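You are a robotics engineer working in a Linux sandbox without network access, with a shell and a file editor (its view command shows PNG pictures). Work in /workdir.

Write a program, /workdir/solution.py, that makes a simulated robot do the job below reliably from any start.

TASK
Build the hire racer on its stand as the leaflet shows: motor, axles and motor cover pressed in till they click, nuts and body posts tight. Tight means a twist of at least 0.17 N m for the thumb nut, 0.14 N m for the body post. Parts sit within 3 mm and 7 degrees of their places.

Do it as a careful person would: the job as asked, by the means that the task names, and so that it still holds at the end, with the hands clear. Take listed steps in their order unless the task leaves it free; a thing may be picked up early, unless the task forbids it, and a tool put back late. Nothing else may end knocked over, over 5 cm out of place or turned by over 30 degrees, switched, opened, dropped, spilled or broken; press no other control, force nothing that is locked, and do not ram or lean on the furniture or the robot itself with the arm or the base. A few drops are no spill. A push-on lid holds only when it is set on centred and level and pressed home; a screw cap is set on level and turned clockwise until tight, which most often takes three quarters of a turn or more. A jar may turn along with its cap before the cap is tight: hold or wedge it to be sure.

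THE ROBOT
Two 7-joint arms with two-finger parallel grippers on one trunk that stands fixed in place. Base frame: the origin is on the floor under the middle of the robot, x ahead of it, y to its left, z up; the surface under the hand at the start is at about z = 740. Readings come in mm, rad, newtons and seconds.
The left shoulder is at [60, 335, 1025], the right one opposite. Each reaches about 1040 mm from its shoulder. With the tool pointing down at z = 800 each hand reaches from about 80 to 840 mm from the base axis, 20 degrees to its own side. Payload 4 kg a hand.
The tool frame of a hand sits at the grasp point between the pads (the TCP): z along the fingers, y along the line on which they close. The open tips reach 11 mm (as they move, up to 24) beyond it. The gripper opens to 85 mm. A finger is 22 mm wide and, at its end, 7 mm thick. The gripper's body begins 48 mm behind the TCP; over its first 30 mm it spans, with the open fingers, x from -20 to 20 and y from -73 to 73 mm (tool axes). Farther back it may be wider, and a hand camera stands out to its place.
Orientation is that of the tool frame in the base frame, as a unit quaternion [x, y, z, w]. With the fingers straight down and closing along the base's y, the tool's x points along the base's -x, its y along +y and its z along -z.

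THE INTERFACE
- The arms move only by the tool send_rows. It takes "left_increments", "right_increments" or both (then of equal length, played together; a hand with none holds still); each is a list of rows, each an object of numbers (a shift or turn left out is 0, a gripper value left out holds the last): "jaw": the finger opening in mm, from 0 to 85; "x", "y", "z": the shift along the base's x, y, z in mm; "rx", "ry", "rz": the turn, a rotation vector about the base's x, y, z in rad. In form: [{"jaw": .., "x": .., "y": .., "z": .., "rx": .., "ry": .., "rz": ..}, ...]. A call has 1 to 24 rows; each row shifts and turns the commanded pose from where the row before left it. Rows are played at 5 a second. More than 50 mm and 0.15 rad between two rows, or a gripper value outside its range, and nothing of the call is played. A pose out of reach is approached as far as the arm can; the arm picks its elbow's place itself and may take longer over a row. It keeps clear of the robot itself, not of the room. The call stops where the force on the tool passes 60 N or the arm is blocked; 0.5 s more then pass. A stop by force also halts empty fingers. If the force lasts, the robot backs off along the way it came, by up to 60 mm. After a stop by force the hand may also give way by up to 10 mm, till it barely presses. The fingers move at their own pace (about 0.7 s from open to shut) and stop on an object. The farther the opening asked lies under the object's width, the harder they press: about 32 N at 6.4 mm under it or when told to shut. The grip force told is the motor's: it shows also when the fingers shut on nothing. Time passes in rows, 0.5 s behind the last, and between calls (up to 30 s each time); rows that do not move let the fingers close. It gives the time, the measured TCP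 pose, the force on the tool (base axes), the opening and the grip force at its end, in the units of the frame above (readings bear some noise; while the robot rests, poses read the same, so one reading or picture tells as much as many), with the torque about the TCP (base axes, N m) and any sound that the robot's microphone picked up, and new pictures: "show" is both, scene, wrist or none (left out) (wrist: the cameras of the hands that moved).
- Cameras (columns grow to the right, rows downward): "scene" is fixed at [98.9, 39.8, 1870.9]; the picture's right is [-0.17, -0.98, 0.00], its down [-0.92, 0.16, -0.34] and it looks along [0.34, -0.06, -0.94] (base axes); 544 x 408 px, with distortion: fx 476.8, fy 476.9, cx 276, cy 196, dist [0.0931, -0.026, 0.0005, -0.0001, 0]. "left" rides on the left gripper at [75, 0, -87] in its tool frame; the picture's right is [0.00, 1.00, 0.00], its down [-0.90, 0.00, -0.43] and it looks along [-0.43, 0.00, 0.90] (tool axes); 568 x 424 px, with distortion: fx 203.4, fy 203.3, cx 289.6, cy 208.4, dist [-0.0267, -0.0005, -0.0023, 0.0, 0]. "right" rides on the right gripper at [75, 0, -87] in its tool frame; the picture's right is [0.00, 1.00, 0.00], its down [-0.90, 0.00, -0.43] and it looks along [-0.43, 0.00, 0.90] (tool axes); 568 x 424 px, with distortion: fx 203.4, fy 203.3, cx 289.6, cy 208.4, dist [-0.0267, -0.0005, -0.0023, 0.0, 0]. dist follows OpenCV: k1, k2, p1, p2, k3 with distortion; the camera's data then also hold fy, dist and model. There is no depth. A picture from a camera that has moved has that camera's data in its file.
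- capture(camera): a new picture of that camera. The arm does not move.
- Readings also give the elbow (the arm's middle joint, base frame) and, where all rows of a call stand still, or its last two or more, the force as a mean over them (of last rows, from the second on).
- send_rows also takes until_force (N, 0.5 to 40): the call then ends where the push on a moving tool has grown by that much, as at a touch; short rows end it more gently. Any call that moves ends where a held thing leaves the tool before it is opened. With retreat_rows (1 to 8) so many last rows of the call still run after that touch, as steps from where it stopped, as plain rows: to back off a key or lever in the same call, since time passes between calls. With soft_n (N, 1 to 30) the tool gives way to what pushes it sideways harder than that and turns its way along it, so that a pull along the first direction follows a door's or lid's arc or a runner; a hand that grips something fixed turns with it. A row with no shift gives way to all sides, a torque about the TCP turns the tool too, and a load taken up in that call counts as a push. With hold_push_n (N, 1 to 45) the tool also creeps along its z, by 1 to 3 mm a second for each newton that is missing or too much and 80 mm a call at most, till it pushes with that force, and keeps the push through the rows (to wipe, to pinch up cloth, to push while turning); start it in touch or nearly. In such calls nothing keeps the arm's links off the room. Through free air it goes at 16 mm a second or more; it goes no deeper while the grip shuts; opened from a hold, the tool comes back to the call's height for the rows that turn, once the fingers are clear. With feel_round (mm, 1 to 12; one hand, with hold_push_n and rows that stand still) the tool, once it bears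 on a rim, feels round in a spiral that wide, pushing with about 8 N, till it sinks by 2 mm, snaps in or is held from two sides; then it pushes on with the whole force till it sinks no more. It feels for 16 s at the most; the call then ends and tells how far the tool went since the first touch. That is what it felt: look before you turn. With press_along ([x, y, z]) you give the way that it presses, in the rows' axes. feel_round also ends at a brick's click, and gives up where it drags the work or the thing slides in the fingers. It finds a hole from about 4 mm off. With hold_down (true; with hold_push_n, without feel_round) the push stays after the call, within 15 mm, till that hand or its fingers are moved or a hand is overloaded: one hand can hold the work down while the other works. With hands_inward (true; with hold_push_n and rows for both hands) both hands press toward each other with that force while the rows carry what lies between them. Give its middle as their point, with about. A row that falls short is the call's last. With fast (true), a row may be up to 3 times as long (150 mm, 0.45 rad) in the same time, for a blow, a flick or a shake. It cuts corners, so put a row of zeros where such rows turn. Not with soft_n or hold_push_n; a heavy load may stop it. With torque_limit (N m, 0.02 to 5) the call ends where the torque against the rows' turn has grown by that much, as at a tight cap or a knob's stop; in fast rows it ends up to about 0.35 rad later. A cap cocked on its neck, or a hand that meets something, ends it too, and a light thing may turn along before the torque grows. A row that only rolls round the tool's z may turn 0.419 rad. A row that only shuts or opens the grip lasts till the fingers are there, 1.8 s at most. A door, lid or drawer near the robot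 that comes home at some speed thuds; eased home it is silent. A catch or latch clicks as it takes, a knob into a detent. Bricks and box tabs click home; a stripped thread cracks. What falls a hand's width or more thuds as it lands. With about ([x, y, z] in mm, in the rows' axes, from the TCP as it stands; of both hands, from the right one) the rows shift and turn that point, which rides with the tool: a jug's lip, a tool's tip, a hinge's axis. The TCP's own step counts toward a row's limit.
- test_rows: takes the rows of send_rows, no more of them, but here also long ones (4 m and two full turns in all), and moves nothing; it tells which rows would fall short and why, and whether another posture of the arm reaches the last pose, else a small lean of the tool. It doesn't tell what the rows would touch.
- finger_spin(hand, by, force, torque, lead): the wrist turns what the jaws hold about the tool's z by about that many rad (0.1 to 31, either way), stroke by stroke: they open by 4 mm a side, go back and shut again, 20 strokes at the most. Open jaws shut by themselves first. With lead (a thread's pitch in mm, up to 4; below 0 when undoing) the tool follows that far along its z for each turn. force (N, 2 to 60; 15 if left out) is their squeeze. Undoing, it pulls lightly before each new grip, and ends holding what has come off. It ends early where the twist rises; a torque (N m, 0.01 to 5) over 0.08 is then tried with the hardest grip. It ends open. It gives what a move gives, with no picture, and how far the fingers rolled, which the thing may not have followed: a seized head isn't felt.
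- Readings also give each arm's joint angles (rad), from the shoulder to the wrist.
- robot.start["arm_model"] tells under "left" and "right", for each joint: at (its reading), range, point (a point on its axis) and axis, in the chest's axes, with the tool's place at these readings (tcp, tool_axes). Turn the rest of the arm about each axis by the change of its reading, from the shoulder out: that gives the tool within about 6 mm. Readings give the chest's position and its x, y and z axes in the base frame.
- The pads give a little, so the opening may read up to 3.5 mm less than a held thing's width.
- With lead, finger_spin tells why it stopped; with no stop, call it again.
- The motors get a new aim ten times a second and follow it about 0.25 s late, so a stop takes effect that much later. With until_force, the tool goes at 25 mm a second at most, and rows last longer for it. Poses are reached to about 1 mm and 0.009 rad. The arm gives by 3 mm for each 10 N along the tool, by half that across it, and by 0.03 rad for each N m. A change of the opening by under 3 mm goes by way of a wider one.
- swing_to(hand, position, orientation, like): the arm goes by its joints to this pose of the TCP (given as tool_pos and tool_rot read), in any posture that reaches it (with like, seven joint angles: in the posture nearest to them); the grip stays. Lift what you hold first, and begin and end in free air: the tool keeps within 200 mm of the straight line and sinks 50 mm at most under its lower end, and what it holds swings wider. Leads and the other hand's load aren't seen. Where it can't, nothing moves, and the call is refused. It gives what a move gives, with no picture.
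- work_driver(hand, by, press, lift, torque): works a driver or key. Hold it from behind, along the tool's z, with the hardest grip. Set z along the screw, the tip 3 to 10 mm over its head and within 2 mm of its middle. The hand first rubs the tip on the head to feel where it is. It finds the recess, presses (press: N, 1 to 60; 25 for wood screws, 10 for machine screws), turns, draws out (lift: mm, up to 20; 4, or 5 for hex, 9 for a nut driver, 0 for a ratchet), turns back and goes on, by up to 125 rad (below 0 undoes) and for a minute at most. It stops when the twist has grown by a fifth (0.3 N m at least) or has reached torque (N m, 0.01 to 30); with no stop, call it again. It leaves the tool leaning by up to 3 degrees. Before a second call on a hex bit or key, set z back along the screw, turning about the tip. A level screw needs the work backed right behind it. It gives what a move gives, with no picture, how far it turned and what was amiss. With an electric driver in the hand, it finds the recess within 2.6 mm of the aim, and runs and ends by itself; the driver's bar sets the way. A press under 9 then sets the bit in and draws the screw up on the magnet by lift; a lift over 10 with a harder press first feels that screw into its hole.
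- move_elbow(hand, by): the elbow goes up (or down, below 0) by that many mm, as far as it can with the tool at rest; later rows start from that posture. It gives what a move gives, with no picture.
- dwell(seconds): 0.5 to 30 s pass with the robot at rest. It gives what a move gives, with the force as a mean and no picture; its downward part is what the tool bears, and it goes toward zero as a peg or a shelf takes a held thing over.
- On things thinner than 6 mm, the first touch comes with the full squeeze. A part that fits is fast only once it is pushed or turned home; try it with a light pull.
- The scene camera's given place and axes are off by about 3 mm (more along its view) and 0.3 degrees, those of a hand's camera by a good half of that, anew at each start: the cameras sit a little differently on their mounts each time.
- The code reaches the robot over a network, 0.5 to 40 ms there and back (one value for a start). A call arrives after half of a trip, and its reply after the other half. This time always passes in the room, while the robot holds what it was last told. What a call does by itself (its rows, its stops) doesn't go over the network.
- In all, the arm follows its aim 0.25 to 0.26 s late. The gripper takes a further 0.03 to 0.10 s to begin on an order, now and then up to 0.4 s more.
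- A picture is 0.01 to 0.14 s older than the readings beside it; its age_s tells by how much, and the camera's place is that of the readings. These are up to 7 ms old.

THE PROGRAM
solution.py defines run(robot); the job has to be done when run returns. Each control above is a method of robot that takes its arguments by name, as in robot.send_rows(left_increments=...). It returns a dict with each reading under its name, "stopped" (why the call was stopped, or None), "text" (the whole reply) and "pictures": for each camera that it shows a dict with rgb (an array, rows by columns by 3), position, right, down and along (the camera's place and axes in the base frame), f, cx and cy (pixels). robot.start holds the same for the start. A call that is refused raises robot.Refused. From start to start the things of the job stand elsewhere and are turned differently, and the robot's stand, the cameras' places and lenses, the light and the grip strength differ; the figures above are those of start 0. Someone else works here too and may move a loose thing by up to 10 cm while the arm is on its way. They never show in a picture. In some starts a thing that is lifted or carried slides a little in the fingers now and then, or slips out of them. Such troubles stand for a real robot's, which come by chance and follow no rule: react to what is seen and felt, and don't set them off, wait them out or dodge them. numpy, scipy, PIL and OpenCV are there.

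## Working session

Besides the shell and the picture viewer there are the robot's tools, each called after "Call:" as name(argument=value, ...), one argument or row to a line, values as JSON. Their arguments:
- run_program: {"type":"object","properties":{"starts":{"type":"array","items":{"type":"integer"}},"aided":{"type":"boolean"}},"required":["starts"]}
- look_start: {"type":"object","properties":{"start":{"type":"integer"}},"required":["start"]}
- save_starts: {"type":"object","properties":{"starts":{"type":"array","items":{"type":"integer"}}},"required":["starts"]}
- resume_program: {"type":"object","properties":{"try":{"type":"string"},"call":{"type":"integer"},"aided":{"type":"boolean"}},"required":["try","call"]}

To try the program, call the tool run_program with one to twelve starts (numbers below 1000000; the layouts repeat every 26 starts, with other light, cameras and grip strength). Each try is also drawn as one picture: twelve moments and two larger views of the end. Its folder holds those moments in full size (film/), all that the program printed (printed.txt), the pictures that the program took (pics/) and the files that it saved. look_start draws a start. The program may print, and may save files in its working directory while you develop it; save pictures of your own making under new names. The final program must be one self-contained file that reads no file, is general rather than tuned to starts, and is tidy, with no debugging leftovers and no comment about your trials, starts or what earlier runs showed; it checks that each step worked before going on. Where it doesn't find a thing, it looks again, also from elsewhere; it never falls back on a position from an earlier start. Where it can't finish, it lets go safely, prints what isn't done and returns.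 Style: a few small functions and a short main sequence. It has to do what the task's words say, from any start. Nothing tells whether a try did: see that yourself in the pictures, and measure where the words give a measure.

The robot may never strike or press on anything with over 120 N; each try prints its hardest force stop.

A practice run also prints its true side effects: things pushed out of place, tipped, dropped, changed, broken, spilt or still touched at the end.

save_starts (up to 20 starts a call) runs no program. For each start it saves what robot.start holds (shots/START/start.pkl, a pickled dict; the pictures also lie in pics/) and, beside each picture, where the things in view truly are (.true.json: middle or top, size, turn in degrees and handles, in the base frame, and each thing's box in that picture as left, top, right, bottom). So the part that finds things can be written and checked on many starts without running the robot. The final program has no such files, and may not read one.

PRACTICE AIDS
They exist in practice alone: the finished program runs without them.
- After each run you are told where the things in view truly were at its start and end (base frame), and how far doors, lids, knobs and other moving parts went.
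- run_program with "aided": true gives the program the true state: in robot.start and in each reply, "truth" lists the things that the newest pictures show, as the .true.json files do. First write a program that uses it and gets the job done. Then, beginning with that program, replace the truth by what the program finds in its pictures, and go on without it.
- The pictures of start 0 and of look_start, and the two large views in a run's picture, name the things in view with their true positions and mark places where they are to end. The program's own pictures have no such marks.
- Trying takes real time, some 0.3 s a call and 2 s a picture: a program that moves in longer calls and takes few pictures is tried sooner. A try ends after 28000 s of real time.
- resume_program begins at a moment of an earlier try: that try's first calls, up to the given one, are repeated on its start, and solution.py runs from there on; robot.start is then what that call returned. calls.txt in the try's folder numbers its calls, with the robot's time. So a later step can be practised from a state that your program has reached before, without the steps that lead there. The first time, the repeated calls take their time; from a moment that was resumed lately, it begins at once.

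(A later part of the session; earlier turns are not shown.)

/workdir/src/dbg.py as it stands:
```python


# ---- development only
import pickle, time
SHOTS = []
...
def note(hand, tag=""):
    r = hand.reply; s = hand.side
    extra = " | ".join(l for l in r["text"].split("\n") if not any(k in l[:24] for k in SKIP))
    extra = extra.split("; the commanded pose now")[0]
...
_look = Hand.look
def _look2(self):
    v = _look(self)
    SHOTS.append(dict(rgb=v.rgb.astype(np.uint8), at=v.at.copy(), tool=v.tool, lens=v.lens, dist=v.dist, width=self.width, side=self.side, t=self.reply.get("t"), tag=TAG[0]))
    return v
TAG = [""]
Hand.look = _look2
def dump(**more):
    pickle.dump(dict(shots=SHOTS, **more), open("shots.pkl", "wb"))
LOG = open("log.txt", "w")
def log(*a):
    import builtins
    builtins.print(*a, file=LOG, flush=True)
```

View /workdir/v/a.png

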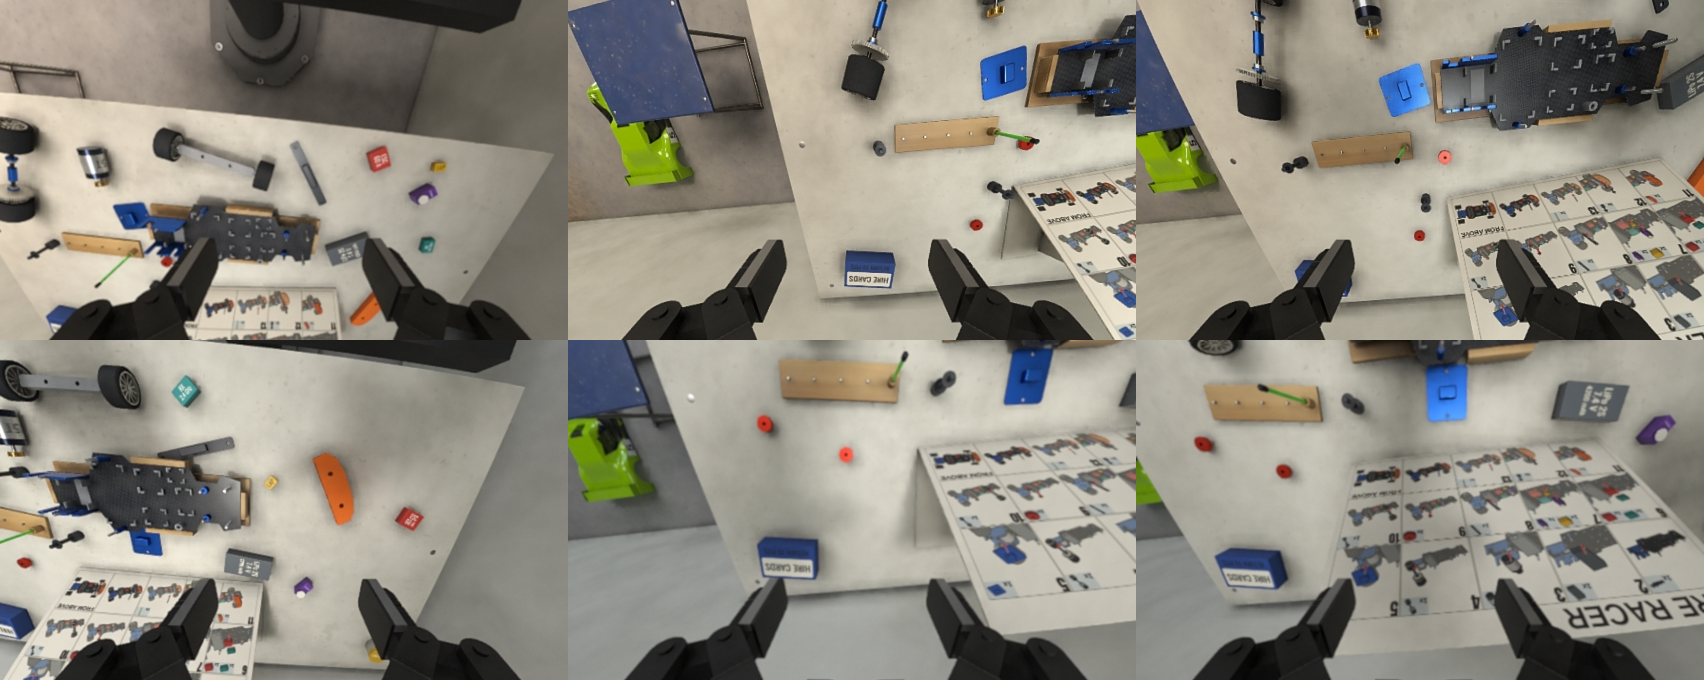

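```bash
cd /workdir && ls -la . src v | head -100 && cat build.sh
```

```text
.:
total 144
drwxr-xr-x  8 agent agent  4096 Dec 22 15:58 .
drwxr-xr-x 22 root  root   4096 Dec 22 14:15 ..
-rw-r--r--  1 agent agent  2282 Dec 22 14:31 ba.py
-rwxr-xr-x  1 agent agent   392 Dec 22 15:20 build.sh
-rw-r--r--  1 agent agent  2801 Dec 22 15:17 chassis.pkl
-rw-r--r--  1 agent agent  3175 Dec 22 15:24 dev.py
-rw-r--r--  1 agent agent 10737 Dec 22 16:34 exp.py
-rw-r--r--  1 agent agent   983 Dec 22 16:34 exp0.py
-rw-r--r--  1 agent agent  3203 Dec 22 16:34 exp1.py
-rw-r--r--  1 agent agent  6551 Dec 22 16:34 explib.py
-rw-r--r--  1 agent agent  3090 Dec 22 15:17 fitc.py
-rw-r--r--  1 agent agent  4233 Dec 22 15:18 fitp.py
-rw-r--r--  1 agent agent  1057 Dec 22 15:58 inhand.py
-rw-r--r--  1 agent agent  1943 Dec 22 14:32 lib0.py
-rw-r--r--  1 agent agent     0 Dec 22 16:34 log.txt
-rw-r--r--  1 agent agent  2945 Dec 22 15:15 mont.py
drwxr-xr-x  2 agent agent  4096 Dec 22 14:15 pics
drwxr-xr-x 27 agent agent  4096 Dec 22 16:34 runs
drwxr-xr-x 32 agent agent  4096 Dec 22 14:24 shots
-rw-r--r--  1 agent agent 33835 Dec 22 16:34 solution.py
drwxr-xr-x  2 agent agent  4096 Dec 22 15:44 src
drwxr-xr-x  3 agent agent  4096 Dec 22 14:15 start0
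-rw-r--r--  1 agent agent   170 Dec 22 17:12 t.py
drwxr-xr-x  2 agent agent  4096 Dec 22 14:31 v

src:
total 44
drwxr-xr-x 2 agent agent 4096 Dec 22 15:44 .
drwxr-xr-x 8 agent agent 4096 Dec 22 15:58 ..
-rw-r--r-- 1 agent agent 5549 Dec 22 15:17 10_geometry.py
-rw-r--r-- 1 agent agent 6719 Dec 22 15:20 20_vision.py
-rw-r--r-- 1 agent agent 5607 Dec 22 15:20 25_kit.py
-rw-r--r-- 1 agent agent 4153 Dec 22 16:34 40_hand.py
-rw-r--r-- 1 agent agent 1070 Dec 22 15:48 dbg.py

v:
total 17584
drwxr-xr-x 2 agent agent    4096 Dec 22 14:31 .
drwxr-xr-x 8 agent agent    4096 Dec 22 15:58 ..
-rw-r--r-- 1 agent agent 1599632 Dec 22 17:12 a.png
-rw-r--r-- 1 agent agent 2016074 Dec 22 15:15 b.png
-rw-r--r-- 1 agent agent 2070952 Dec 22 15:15 c.png
-rw-r--r-- 1 agent agent 1593267 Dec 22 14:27 l1.png
-rw-r--r-- 1 agent agent 1563712 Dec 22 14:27 l2.png
-rw-r--r-- 1 agent agent  706640 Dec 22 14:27 l3.png
-rw-r--r-- 1 agent agent 2792059 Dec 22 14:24 m1.png
-rw-r--r-- 1 agent agent 2824038 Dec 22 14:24 m2.png
-rw-r--r-- 1 agent agent 2817041 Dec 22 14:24 m3.png
#!/bin/bash
# build.sh exp.py : experiment;  build.sh dev : main with logging;  build.sh : final
cd /workdir
if [ -z "$1" ]; then cat src/[0-9]*.py > solution.py
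elif [ "$1" = dev ]; then cat src/[0-9]*.py src/dbg.py src/dbg_run.py > solution.py
else cat src/[0-8]*.py src/dbg.py $1 > solution.py; fi
python3 -c "import ast;ast.parse(open('solution.py').read())" && python3 solution.py; date
```

```bash
cd /workdir && cat src/10_geometry.py src/20_vision.py
```

```text
import itertools

import cv2
import numpy as np
from scipy.optimize import least_squares
from scipy.spatial.transform import Rotation

TABLE = 740.0
EX, EY, UP = np.eye(3)


# ---------------------------------------------------------------- poses (4 x 4, mm)

def unit(v):
    v = np.asarray(v, float)
    return v / np.linalg.norm(v, axis=-1, keepdims=True)


def pose(position=(0, 0, 0), turn=(0, 0, 0)):
    """A pose from a position and a rotation vector or matrix."""
    out = np.eye(4)
    turn = np.asarray(turn, float)
    out[:3, :3] = turn if turn.ndim == 2 else Rotation.from_rotvec(turn).as_matrix()
    out[:3, 3] = position
    return out


def level(x, y, z, yaw=0.0):
    return pose((x, y, z), UP * yaw)


def shifted(at, by):
    return pose(by) @ at


def apply(at, points):
    return np.asarray(points, float) @ at[:3, :3].T + at[:3, 3]


def inverse(at):
    return pose(-at[:3, :3].T @ at[:3, 3], at[:3, :3].T)


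def gap(a, b):
    """The shift and the turn, in base axes, that lead from pose a to pose b."""
    return b[:3, 3] - a[:3, 3], Rotation.from_matrix(b[:3, :3] @ a[:3, :3].T).as_rotvec()


def yaw_of(at):
    return np.arctan2(at[1, 0] - at[0, 1], at[0, 0] + at[1, 1])


def wrap(angle, period=2 * np.pi):
    return (angle + period / 2) % period - period / 2


# ---------------------------------------------------------------- shapes

class Solid:
    """A convex body between two rings of corners; colour is relative to the table's."""

    def __init__(self, low, high, colour):
        self.low, self.high, self.colour = low, high, np.array(colour, float)
        n = len(low)
        i = np.arange(n)
        j = (i + 1) % n
        axis = np.cross(low[1] - low[0], low[2] - low[1])
        normals = unit(np.vstack([np.cross(low[j] - low, high - low), axis, axis]))
        on_face = np.vstack([low, low[0], high[0]])
        corners = np.vstack([low, high])
        self.middle = corners.mean(0)
        self.radius = np.linalg.norm(corners - self.middle, axis=1).max()
        self.normals = normals * np.sign(((on_face - self.middle) * normals).sum(1))[:, None]
        self.offsets = (self.normals * on_face).sum(1)
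        self.ends = np.stack([np.vstack([low, low, high]), np.vstack([high, low[j], high[j]])], 1)
        self.faces = self.normals[np.c_[np.r_[i, i, i], np.r_[(i - 1) % n, [n] * n, [n + 1] * n]]]

    def moved(self, at):
        return Solid(apply(at, self.low), apply(at, self.high), self.colour)


def prism(outline, z0, z1, colour):
    outline = np.array(outline, float)
    return Solid(*(np.c_[outline, np.full(len(outline), z)] for z in (z0, z1)), colour)


def block(x, y, dx, dy, z0, z1, colour):
    return prism((x, y) + np.array([(-dx, -dy), (dx, -dy), (dx, dy), (-dx, dy)]) / 2, z0, z1, colour)


def rod(x, y, diameter, z0, z1, colour):
    angles = np.linspace(0, 2 * np.pi, 24 if diameter > 15 else 12, endpoint=False)
    radius = diameter / 2 * (1 + angles[1] ** 2 / 12)
    return prism((x, y) + radius * np.c_[np.cos(angles), np.sin(angles)], z0, z1, colour)


def roller(diameter, y0, y1, colour):
    """A cylinder round the y axis."""
    return rod(0, 0, diameter, y0, y1, colour).moved(pose(turn=-EX * np.pi / 2))


class Shape:
    """A rigid set of solids, with points spread along their edges."""

    def __init__(self, solids, spacing=1.5):
        self.solids = solids
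        ends = np.vstack([s.ends for s in solids])
        counts = np.maximum(1, np.round(np.linalg.norm(ends[:, 1] - ends[:, 0], axis=1) / spacing)).astype(int)
        self.edge = np.repeat(np.arange(len(ends)), counts)
        self.share = np.concatenate([(np.arange(n) + 0.5) / n for n in counts])
        start, end = ends[self.edge, 0], ends[self.edge, 1]
        self.points = start + (end - start) * self.share[:, None]
        self.tangents = unit(end - start)
        self.faces = np.vstack([s.faces for s in solids])[self.edge]
        self.corners = np.vstack([ends[:, 0], ends[:, 1]])
        self.middle = (self.corners.min(0) + self.corners.max(0)) / 2
        self.radius = np.linalg.norm(self.corners - self.middle, axis=1).max()

    def depth_inside(self, points):
        """How far each point is inside the shape; below zero it is outside by about that much."""
        return np.max([(s.offsets - points @ s.normals.T).min(1) for s in self.solids], axis=0)


def cast(scene, origin, rays):
    """Follow unit rays into a list of (shape, pose): distance, shaded colour and index of what each meets."""
    distance = np.full(len(rays), np.inf)
    colour = np.ones((len(rays), 3))
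    met = np.full(len(rays), -1)
    for index, (shape, at) in enumerate(scene):
        start, local = apply(inverse(at), origin), rays @ at[:3, :3]
        for solid in shape.solids:
            to = solid.middle - start
            near = np.flatnonzero(to @ to - (local @ to) ** 2 < solid.radius ** 2)
            if not len(near):
                continue
            slope = local[near] @ solid.normals.T
            t = (solid.offsets - solid.normals @ start) / np.where(slope == 0, 1e-12, slope)
            entries = np.where(slope < 0, t, -np.inf)
            entry, leave = entries.max(1), np.where(slope >= 0, t, np.inf).min(1)
            hit = (entry < leave) & (entry > 0) & (entry < distance[near])
            upward = solid.normals[entries[hit].argmax(1)] @ at[2, :3]
            near = near[hit]
            distance[near], met[near] = entry[hit], index
            colour[near] = solid.colour * (0.75 + 0.25 * upward)[:, None]
    return distance, colour, met


# ---------------------------------------------------------------- pictures

MOUNT = pose((75, 0, -87), np.array([(0, 1, 0), (-0.9026, 0, -0.4305), (-0.4305, 0, 0.9026)]).T)


class View:
    """A picture with its camera's pose; cover lists the (shape, pose) of the fingers in it."""

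    def __init__(self, picture, at, cover=()):
        self.rgb = np.asarray(picture["rgb"], np.float32)
        self.at, self.cover = at, list(cover)
        self.lens = np.array([(picture["f"], 0, picture["cx"]), (0, picture["fy"], picture["cy"]), (0, 0, 1)])
        self.dist = np.array(picture["dist"], float)

    def project(self, points, at=None):
        local = apply(inverse(self.at if at is None else at), points)
        x, y = np.clip(local[:, :2] / np.maximum(local[:, 2:], 1e-3), -2.2, 2.2).T
        k1, k2, p1, p2 = self.dist[:4]
        r2 = x * x + y * y
        radial = 1 + k1 * r2 + k2 * r2 * r2
        bent = np.c_[x * radial + 2 * p1 * x * y + p2 * (r2 + 2 * x * x),
                     y * radial + 2 * p2 * x * y + p1 * (r2 + 2 * y * y)]
        return bent * np.diag(self.lens)[:2] + self.lens[:2, 2]

    def rays(self, pixels):
        flat = cv2.undistortPoints(np.asarray(pixels, float).reshape(-1, 1, 2), self.lens, self.dist)[:, 0]
        return unit(np.c_[flat, np.ones(len(flat))]) @ self.at[:3, :3].T

    def holds(self, pixels, margin=2):
        height, width = self.rgb.shape[:2]
        return ((pixels > margin) & (pixels < (width - 1 - margin, height - 1 - margin))).all(-1)

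    def sample(self, pixels):
        pixels = pixels.astype(np.float32)
        return cv2.remap(self.rgb, pixels[..., 0], pixels[..., 1], cv2.INTER_CUBIC, borderMode=cv2.BORDER_REPLICATE)


# ---------------------------------------------------------------- fitting shapes to edges

def visible_edges(view, shape, at, others):
    """The shape's edge points that show: indices, pixels, normals, and the colour step across each."""
    eye = view.at[:3, 3]
    facing = ((apply(inverse(at), eye) - shape.points)[:, None] * shape.faces).sum(2) > 0
    sharp = (shape.faces[:, 0] * shape.faces[:, 1]).sum(1) < 0.7
    index = np.flatnonzero((facing[:, 0] != facing[:, 1]) | (facing.all(1) & sharp))
    index = index[view.holds(view.project(apply(at, shape.points[index])), 4)]
    if not len(index):
        return index, np.zeros((0, 2)), np.zeros((0, 2)), np.zeros((0, 3))
    points = apply(at, shape.points[index])
    pixels = view.project(points)
    along = view.project(points + 0.2 * shape.tangents[index] @ at[:3, :3].T) - pixels
    normals = unit(along[:, ::-1] * (1, -1) + 1e-9)
    rays = view.rays(np.concatenate([pixels + side * normals for side in (-1.8, -0.3, 0.3, 1.8)]))
    distance, colour, met = cast([(shape, at), *others, *view.cover], eye, rays)
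    distance, colour, met = distance.reshape(4, -1), colour.reshape(4, -1, 3), met.reshape(4, -1)
    range_ = np.linalg.norm(points - eye, axis=1)
    step = colour[2] - colour[1]
    size = np.linalg.norm(step, axis=1)
    plain = np.maximum(np.linalg.norm(colour[0] - colour[1], axis=1), np.linalg.norm(colour[3] - colour[2], axis=1))
    keep = ((distance[1:3].min(0) > range_ - 2.5) & (met[1:3] == 0).any(0) & (size > 0.08) & (plain < 0.5 * size)
            & (np.linalg.norm(along, axis=1) * range_ > 12) & (met <= len(others)).all(0))
    return index[keep], pixels[keep], normals[keep], step[keep]


def match_edges(view, shape, at, others, reach):
    """Seek each visible edge point across its edge: indices, pixels found, normals and strengths (0 to 1)."""
    index, pixels, normals, step = visible_edges(view, shape, at, others)
    if not len(index):
        return index, pixels, normals, np.zeros(0)
    offsets = np.arange(-reach - 1.5, reach + 1.51, 0.5)
    line = pixels[:, None] + offsets[:, None] * normals[:, None]
    along = normals[:, None, ::-1] * (1, -1)
    profile = sum(view.sample(line + side * along) for side in (-1, 0, 1)) / 3
    change = (profile[:, 4:] - profile[:, :-4]) / (np.maximum(profile[:, 4:], profile[:, :-4]).max((1, 2), keepdims=True) + 25)
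    slope = (change * unit(step)[:, None]).sum(2)
    offsets = offsets[2:-2]
    peak = (slope[:, 1:-1] >= slope[:, :-2]) & (slope[:, 1:-1] > slope[:, 2:])
    best = (slope[:, 1:-1] * peak * np.exp(-0.5 * (offsets[1:-1] / reach) ** 2)).argmax(1) + 1
    row = np.arange(len(index))
    before, top, after = (slope[row, best + k] for k in (-1, 0, 1))
    found = offsets[best] + 0.25 * np.clip((after - before) / np.maximum(2 * top - before - after, 1e-6), -2, 2)
    strength = np.clip((top - 0.03) / 0.12, 0, 1) * peak[row, best - 1]
    return index, pixels + found[:, None] * normals, normals, strength


def solve(residuals, count, scale):
    """The robust least-squares step for a nearly linear problem whose unknowns have unit priors."""
    start = residuals(np.zeros(count))
    slopes = np.array([(residuals(step * 1e-3) - start) / 1e-3 for step in np.eye(count)]).T
    step = np.zeros(count)
    for width in scale * np.array([3, 2, 1.4, 1, 1, 1]):
        weighted = slopes / (1 + ((start + slopes @ step) / width) ** 2)[:, None]
        step = -np.linalg.solve(weighted.T @ slopes + np.eye(count), weighted.T @ start)
    return step


def fit(views, shape, at, slack, others=(), reaches=(6, 4, 2.5, 1.5), mount_slack=(0,) * 6):
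    """Move a shape till its edges lie on the pictures'. slack is how far it may go along and round its own axes.

    Returns the pose, the share of its edges that the pictures bear out, and the cameras' correction.
    """
    slack = np.r_[slack, mount_slack]
    free = np.flatnonzero(slack)
    correction, share = np.eye(4), 0.0

    def changes(step):
        twist = np.zeros(12)
        twist[free] = step * slack[free]
        return pose(twist[:3], twist[3:6]), pose(twist[6:9], twist[9:])

    for reach in reaches:
        matches = [match_edges(view, shape, at, others, reach) for view in views]
        strength = np.concatenate([match[3] for match in matches])
        if (strength > 0.3).sum() < 8:
            return at, 0.0, correction

        def residuals(step):
            move, adjust = changes(step)
            return np.concatenate([
                ((view.project(apply(at @ move, shape.points[index]), view.at @ adjust) - pixels) * normals).sum(1)
                for view, (index, pixels, normals, _) in zip(views, matches)]) * strength

        step = solve(residuals, len(free), reach / 5)
        share = np.mean((strength > 0.3) & (np.abs(residuals(step)) < 0.9 * strength))
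        move, adjust = changes(step)
        at, correction = at @ move, correction @ adjust
        for view in views:
            view.at = view.at @ adjust
    return at, share, correction
```

```bash
cd /workdir && cat src/25_kit.py src/40_hand.py src/dbg.py
```

```text
# ---------------------------------------------------------------- the kit (car axes: x forward, y left, z up)

CARBON, WOOD, BLUE = (0.30, 0.30, 0.33), (0.95, 0.78, 0.55), (0.15, 0.35, 0.80)
GREY, STEEL, WHITE = (0.62, 0.62, 0.64), (0.75, 0.75, 0.75), (1.15, 1.15, 1.15)
DARK, TYRE, BLACK = (0.30, 0.30, 0.33), (0.22, 0.22, 0.24), (0.10, 0.10, 0.10)
DECK = 33.0
SIDES = (1, -1)


def mirrored(half):
    return half + [(x, -y) for x, y in half[::-1]]


def rounded(dx, dy):
    return mirrored([(-dx / 2, dy / 2 - 2), (2 - dx / 2, dy / 2), (dx / 2 - 2, dy / 2), (dx / 2, dy / 2 - 2)])


def hole(x, y, diameter, z, colour):
    return rod(x, y, diameter, z, z + 0.02, colour)


def casing(dx, dy, height, colour):
    """A box that narrows to its foot."""
    foot, body = block(0, 0, dx - 3, dy - 3, 0, 1, colour), block(0, 0, dx, dy, 5, height, colour)
    return [Solid(foot.low, body.low, colour), body]


def chassis_solids():
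    plates = ([(-165, 31), (-90, 31)], [(-90, 31), (-74, 66), (-26, 66), (-16, 56)], [(-16, 56), (81, 56), (92, 35)],
              [(92, 35), (126, 35)], [(126, 35), (134, 49), (165, 41)])
    solids = [prism(mirrored(half), DECK - 3, DECK, CARBON) for half in plates]
    solids += [block(0, 0, 356, 86, 0, 8, WOOD), block(-110, 0, 20, 44, DECK, DECK + 0.6, GREY),
               rod(60, -43, 13, DECK, 50.5, GREY), hole(60, -43, 5.7, 50.5, BLACK)]
    for s in SIDES:
        walls = [(-163, -154.5, 71.5), (-154.5, -139.5, 46.3)]
        walls += [(-139.5, -92, 71.5)] if s > 0 else [(-139.5, -113.7, 71.5), (-113.7, -106.3, 47.7), (-106.3, -92, 71.5)]
        solids += [block((a + b) / 2, s * 29.1, b - a, 3.9, DECK, top, BLUE) for a, b, top in walls]
        solids += [block(-110 + t * 20.4, s * 19, 2.5, 10, DECK, 53.6, GREY) for t in SIDES]
        solids += [rod(-127, s * 29.2, 4, 71.5, 77.7, STEEL), rod(148, s * 30, 6, DECK, 62.5, STEEL),
                   rod(-50, s * 59.5, 8.4, DECK, 56, BLUE), rod(-50, s * 59.5, 5, 56, 74, STEEL),
                   rod(108, s * 24, 10.6, DECK, 45, BLUE), rod(108, s * 24, 5, 45, 59.8, STEEL),
                   block(32, s * 60.5, 88, 8, 0, DECK + 0.5, WOOD), block(s * 169.5, 0, 8, 48, 8, DECK - 0.5, WOOD)]
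    for x, y, dx, dy, arm in ((-50, 0, 48, 97, 7), (16, 29, 37, 33, 7), (16, -31, 35, 25, 6.5),
                              (62, 43, 22, 17, 4.5), (72, 0, 21, 41, 6.5)):
        for s, t in itertools.product(SIDES, SIDES):
            solids += [block(x + s * (dx + 3) / 2, y + t * (dy - arm) / 2, 3, arm, DECK, 40.3, GREY),
                       block(x + s * (dx - arm) / 2, y + t * (dy + 3) / 2, arm, 3, DECK, 40.3, GREY)]
    return solids


def wheels(diameter, inner, outer):
    return [solid for s in SIDES for solid in (roller(diameter, s * inner, s * outer, TYRE),
                                               roller(40, s * (inner - 0.02), s * (outer + 0.02), (0.6, 0.6, 0.56)))]


CHASSIS = Shape(chassis_solids(), 2.0)
SHAPES = {name: Shape(solids) for name, solids in {
    "battery": casing(47, 96, 25, (0.38, 0.40, 0.44)),
    "motor": [roller(35.5, 16.3, 26, (0.18, 0.2, 0.28)), roller(35.5, -26, -16.3, (0.18, 0.2, 0.28)),
              roller(35.4, -16.3, 16.3, STEEL), roller(4, -37.5, -26, GREY), roller(19, -44.5, -37.5, (0.9, 0.7, 0.2))],
    "rear axle": wheels(55, 55.2, 98.5) + [roller(12, -13.8, 13.8, BLUE), roller(5.6, -55, 55, TYRE),
                                           roller(52.6, -44, -38, (1, 1, 1))]
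    + [solid for s in SIDES for solid in (roller(12.5, s * 26.4, s * 31.8, STEEL), roller(16.5, s * 31.8, s * 34.6, BLUE))],
    "motor cover": [prism(rounded(62, 71), 0, 3, BLUE), block(0, 0, 26, 14, 3, 16, BLUE)]
    + [hole(0, s * 29.3, 4.6, 3, GREY) for s in SIDES],
    "receiver": casing(34, 24, 16, (0.2, 0.65, 0.65)),
    "speed controller": casing(36, 32, 20, (1.0, 0.3, 0.28)),
    "transponder": casing(21, 16, 15, (1.05, 0.85, 0.2)),
    "servo": casing(20, 40, 26, (0.6, 0.35, 0.8)) + [rod(0, -9, 18.6, 28, 32, WHITE)],
    "battery brace": [prism(rounded(18, 136), 0, 3, DARK), block(0, 0, 11, 46, 3, 14, DARK)]
    + [hole(0, s * 59.6, 6, 3, GREY) for s in SIDES],
    "thumb nut": [rod(0, 0, 23.4, 3, 14, (1.1, 0.3, 0.22)), rod(0, 0, 14, 0, 3, (0.8, 0.2, 0.15)),
                  hole(0, 0, 5.2, 14, (0.35, 0.05, 0.05))],
    "front axle": wheels(51, 70, 96.3) + [block(0, 0, 16, 132, -5.8, 5.8, (0.66, 0.68, 0.74))]
    + [hole(0, s * 24, 5.6, 5.8, DARK) for s in SIDES],
    "bumper": [prism(mirrored([(-18, 64), (6, 64), (17.3, 50), (23.5, 24)]), 0, 20, (1.15, 0.55, 0.22))]
    + [hole(0, s * 30, 7, 20, (0.4, 0.1, 0.0)) for s in SIDES],
    "body post": [rod(0, 0, 19.4, 0, 18, DARK), rod(0, 0, 7, 18, 62, DARK), rod(0, 0, 18.8, 48, 50, DARK)],
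    "aerial": [rod(0, 0, 4.6, 0, 100, (0.35, 0.8, 0.2)), rod(0, 0, 6, 100, 110, BLACK)],
}.items()}


def tip_reach(width):
    """How far the finger tips stand beyond the TCP at this opening."""
    return np.sqrt(57.5 ** 2 - (width / 2 - 5.5) ** 2) - 33


def gripper(width):
    """The gripper's shape in the tool frame."""
    tip, y = tip_reach(width), width / 2
    solids = [block(0, 0, 74, 84, -135, -62, BLACK), block(0, 0, 40, 60, -62, -48, BLACK)]
    for s in SIDES:
        pad = block(0, s * (y + 3.5), 22, 7, tip - 38, tip, BLACK)
        back = block(0, s * (y + 8), 15, 2, tip - 20, tip - 8, BLACK)
        heel = block(0, s * (y + 15), 27, 28, tip - 56, tip - 42, BLACK)
        knuckle = block(0, s * (32 + y / 5), 40, 62, -95, -78, BLACK)
        solids += [pad, Solid(heel.high, back.high, BLACK), heel, Solid(knuckle.high, heel.low, BLACK)]
    return Shape(solids, 6.0)


# ---------------------------------------------------------------- the hands

DOWN = pose(turn=np.diag([-1.0, 1.0, -1.0]))


class Trouble(Exception):
    """A step didn't go as planned."""


class Hand:
    """One arm with its gripper and camera."""

    def __init__(self, robot, side):
        self.robot, self.side, self.mount = robot, side, MOUNT
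        self.sign = 1 if side == "left" else -1
        self.shoulder = np.array([60.0, 335.0 * self.sign, 1025.0])
        self.read(robot.start)

    def read(self, reply):
        self.reply = reply
        self.at = pose(reply[self.side + "_tool_pos"], Rotation.from_quat(reply[self.side + "_tool_rot"]).as_matrix())
        self.width = reply[self.side + "_gripper_width"]
        self.force = np.array(reply[self.side + "_contact_force"])
        self.roll = reply[self.side + "_joint angles"][6]
        return reply

    def send(self, rows, **options):
        return self.read(self.robot.send_rows(**{self.side + "_increments": rows}, **options))

    def rows_to(self, start, target, step=45.0):
        """Rows along the straight line, turning the way round that the wrist allows."""
        shift = target[:3, 3] - start[:3, 3]
        spin = wrap(yaw_of(target @ inverse(start)))
        if abs(spin) > 0.3:
            now = self.roll + wrap(self.wrist(start) - self.roll)
            spin = self.bearing(target) - self.bearing(start) - self.sign * (self.wrist(target) - now)
        lean = gap(start, pose(turn=-UP * spin) @ target)[1]
        count = int(np.ceil(max(np.linalg.norm(shift) / step, np.hypot(spin, np.linalg.norm(lean)) / 0.135, 0.5)))
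        turns = [pose(turn=UP * spin * k / count) @ pose(turn=lean * k / count) for k in range(count + 1)]
        return [dict(zip(("x", "y", "z", "rx", "ry", "rz"), map(float, np.r_[shift / count, gap(a, b)[1]])))
                for a, b in zip(turns, turns[1:])]

    def bearing(self, at):
        x, y = at[:2, 3] - self.shoulder[:2]
        return np.arctan2(y, x)

    def wrist(self, at):
        """The last joint's angle at this pose, were the elbow straight up."""
        return wrap(np.pi - self.sign * (yaw_of(at @ DOWN) - self.bearing(at)))

    def upright(self, position, wrist=0.0):
        """The pose with the fingers down and the wrist at this angle."""
        return level(*position, self.bearing(pose(position)) + self.sign * (np.pi - wrist)) @ DOWN

    def swing(self, target):
        """Go by the joints, to the posture with the elbow up."""
        like = [self.sign * self.bearing(target), 0.4, 0, 1.4, 0, 1.4, self.wrist(target)]
        self.read(self.robot.swing_to(hand=self.side, position=target[:3, 3].tolist(), like=list(map(float, like)),
                                      orientation=Rotation.from_matrix(target[:3, :3]).as_quat().tolist()))

    def turn(self, angle, step=0.41, sink=0.0, **options):
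        """Roll clockwise as seen from above."""
        count = int(np.ceil(abs(angle) / step))
        return self.send([{"rz": float(-angle / count), "z": float(-sink / count)}] * count, **options)

    def go(self, target, jaw=None, step=45.0, rest=1, **options):
        rows = self.rows_to(self.at, target, step) + [{"z": 0.0}] * rest
        if jaw is not None:
            rows[0]["jaw"] = float(jaw)
        for first in range(0, len(rows), 24):
            if self.send(rows[first:first + 24], **options)["stopped"]:
                break
        return self.off(target)

    def off(self, target):
        shift, turn = gap(self.at, target)
        return max(np.linalg.norm(shift), 100 * np.linalg.norm(turn))

    def settle(self, target, within=0.45):
        for _ in range(6):
            if self.off(target) < within:
                break
            self.go(target, rest=0)

    def look(self):
        picture = self.robot.capture(camera=self.side)["pictures"][self.side]
        turn = Rotation.from_matrix(np.array([picture[k] for k in ("right", "down", "along")]).T).as_matrix()
        tool = pose(self.at[:3, 3], turn @ MOUNT[:3, :3].T)
        view = View(picture, tool @ self.mount, [(gripper(self.width), tool)])
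        view.tool = tool
        return view


# ---- development only
import pickle, time
SHOTS = []
SKIP = ("_tool_pos", "_tool_rot", "_contact_force", "_moment", "_gripper_", "_joint angles", "_elbow", "chest ", "t: ", "joints allow", "_mean force")
def note(hand, tag=""):
    r = hand.reply; s = hand.side
    extra = " | ".join(l for l in r["text"].split("\n") if not any(k in l[:24] for k in SKIP))
    extra = extra.split("; the commanded pose now")[0]
    log(f"{tag} t={r.get('t')} {s[0]} p={r[s+'_tool_pos']} F={r[s+'_contact_force']} M={r[s+'_moment']} w={hand.width} g={r[s+'_gripper_force']} q7={hand.roll} {extra}".replace(", ", " "))
_look = Hand.look
def _look2(self):
    v = _look(self)
    SHOTS.append(dict(rgb=v.rgb.astype(np.uint8), at=v.at.copy(), tool=v.tool, lens=v.lens, dist=v.dist, width=self.width, side=self.side, t=self.reply.get("t"), tag=TAG[0]))
    return v
TAG = [""]
Hand.look = _look2
def dump(**more):
    pickle.dump(dict(shots=SHOTS, **more), open("shots.pkl", "wb"))
LOG = open("log.txt", "w")
def log(*a):
    import builtins
    builtins.print(*a, file=LOG, flush=True)
```

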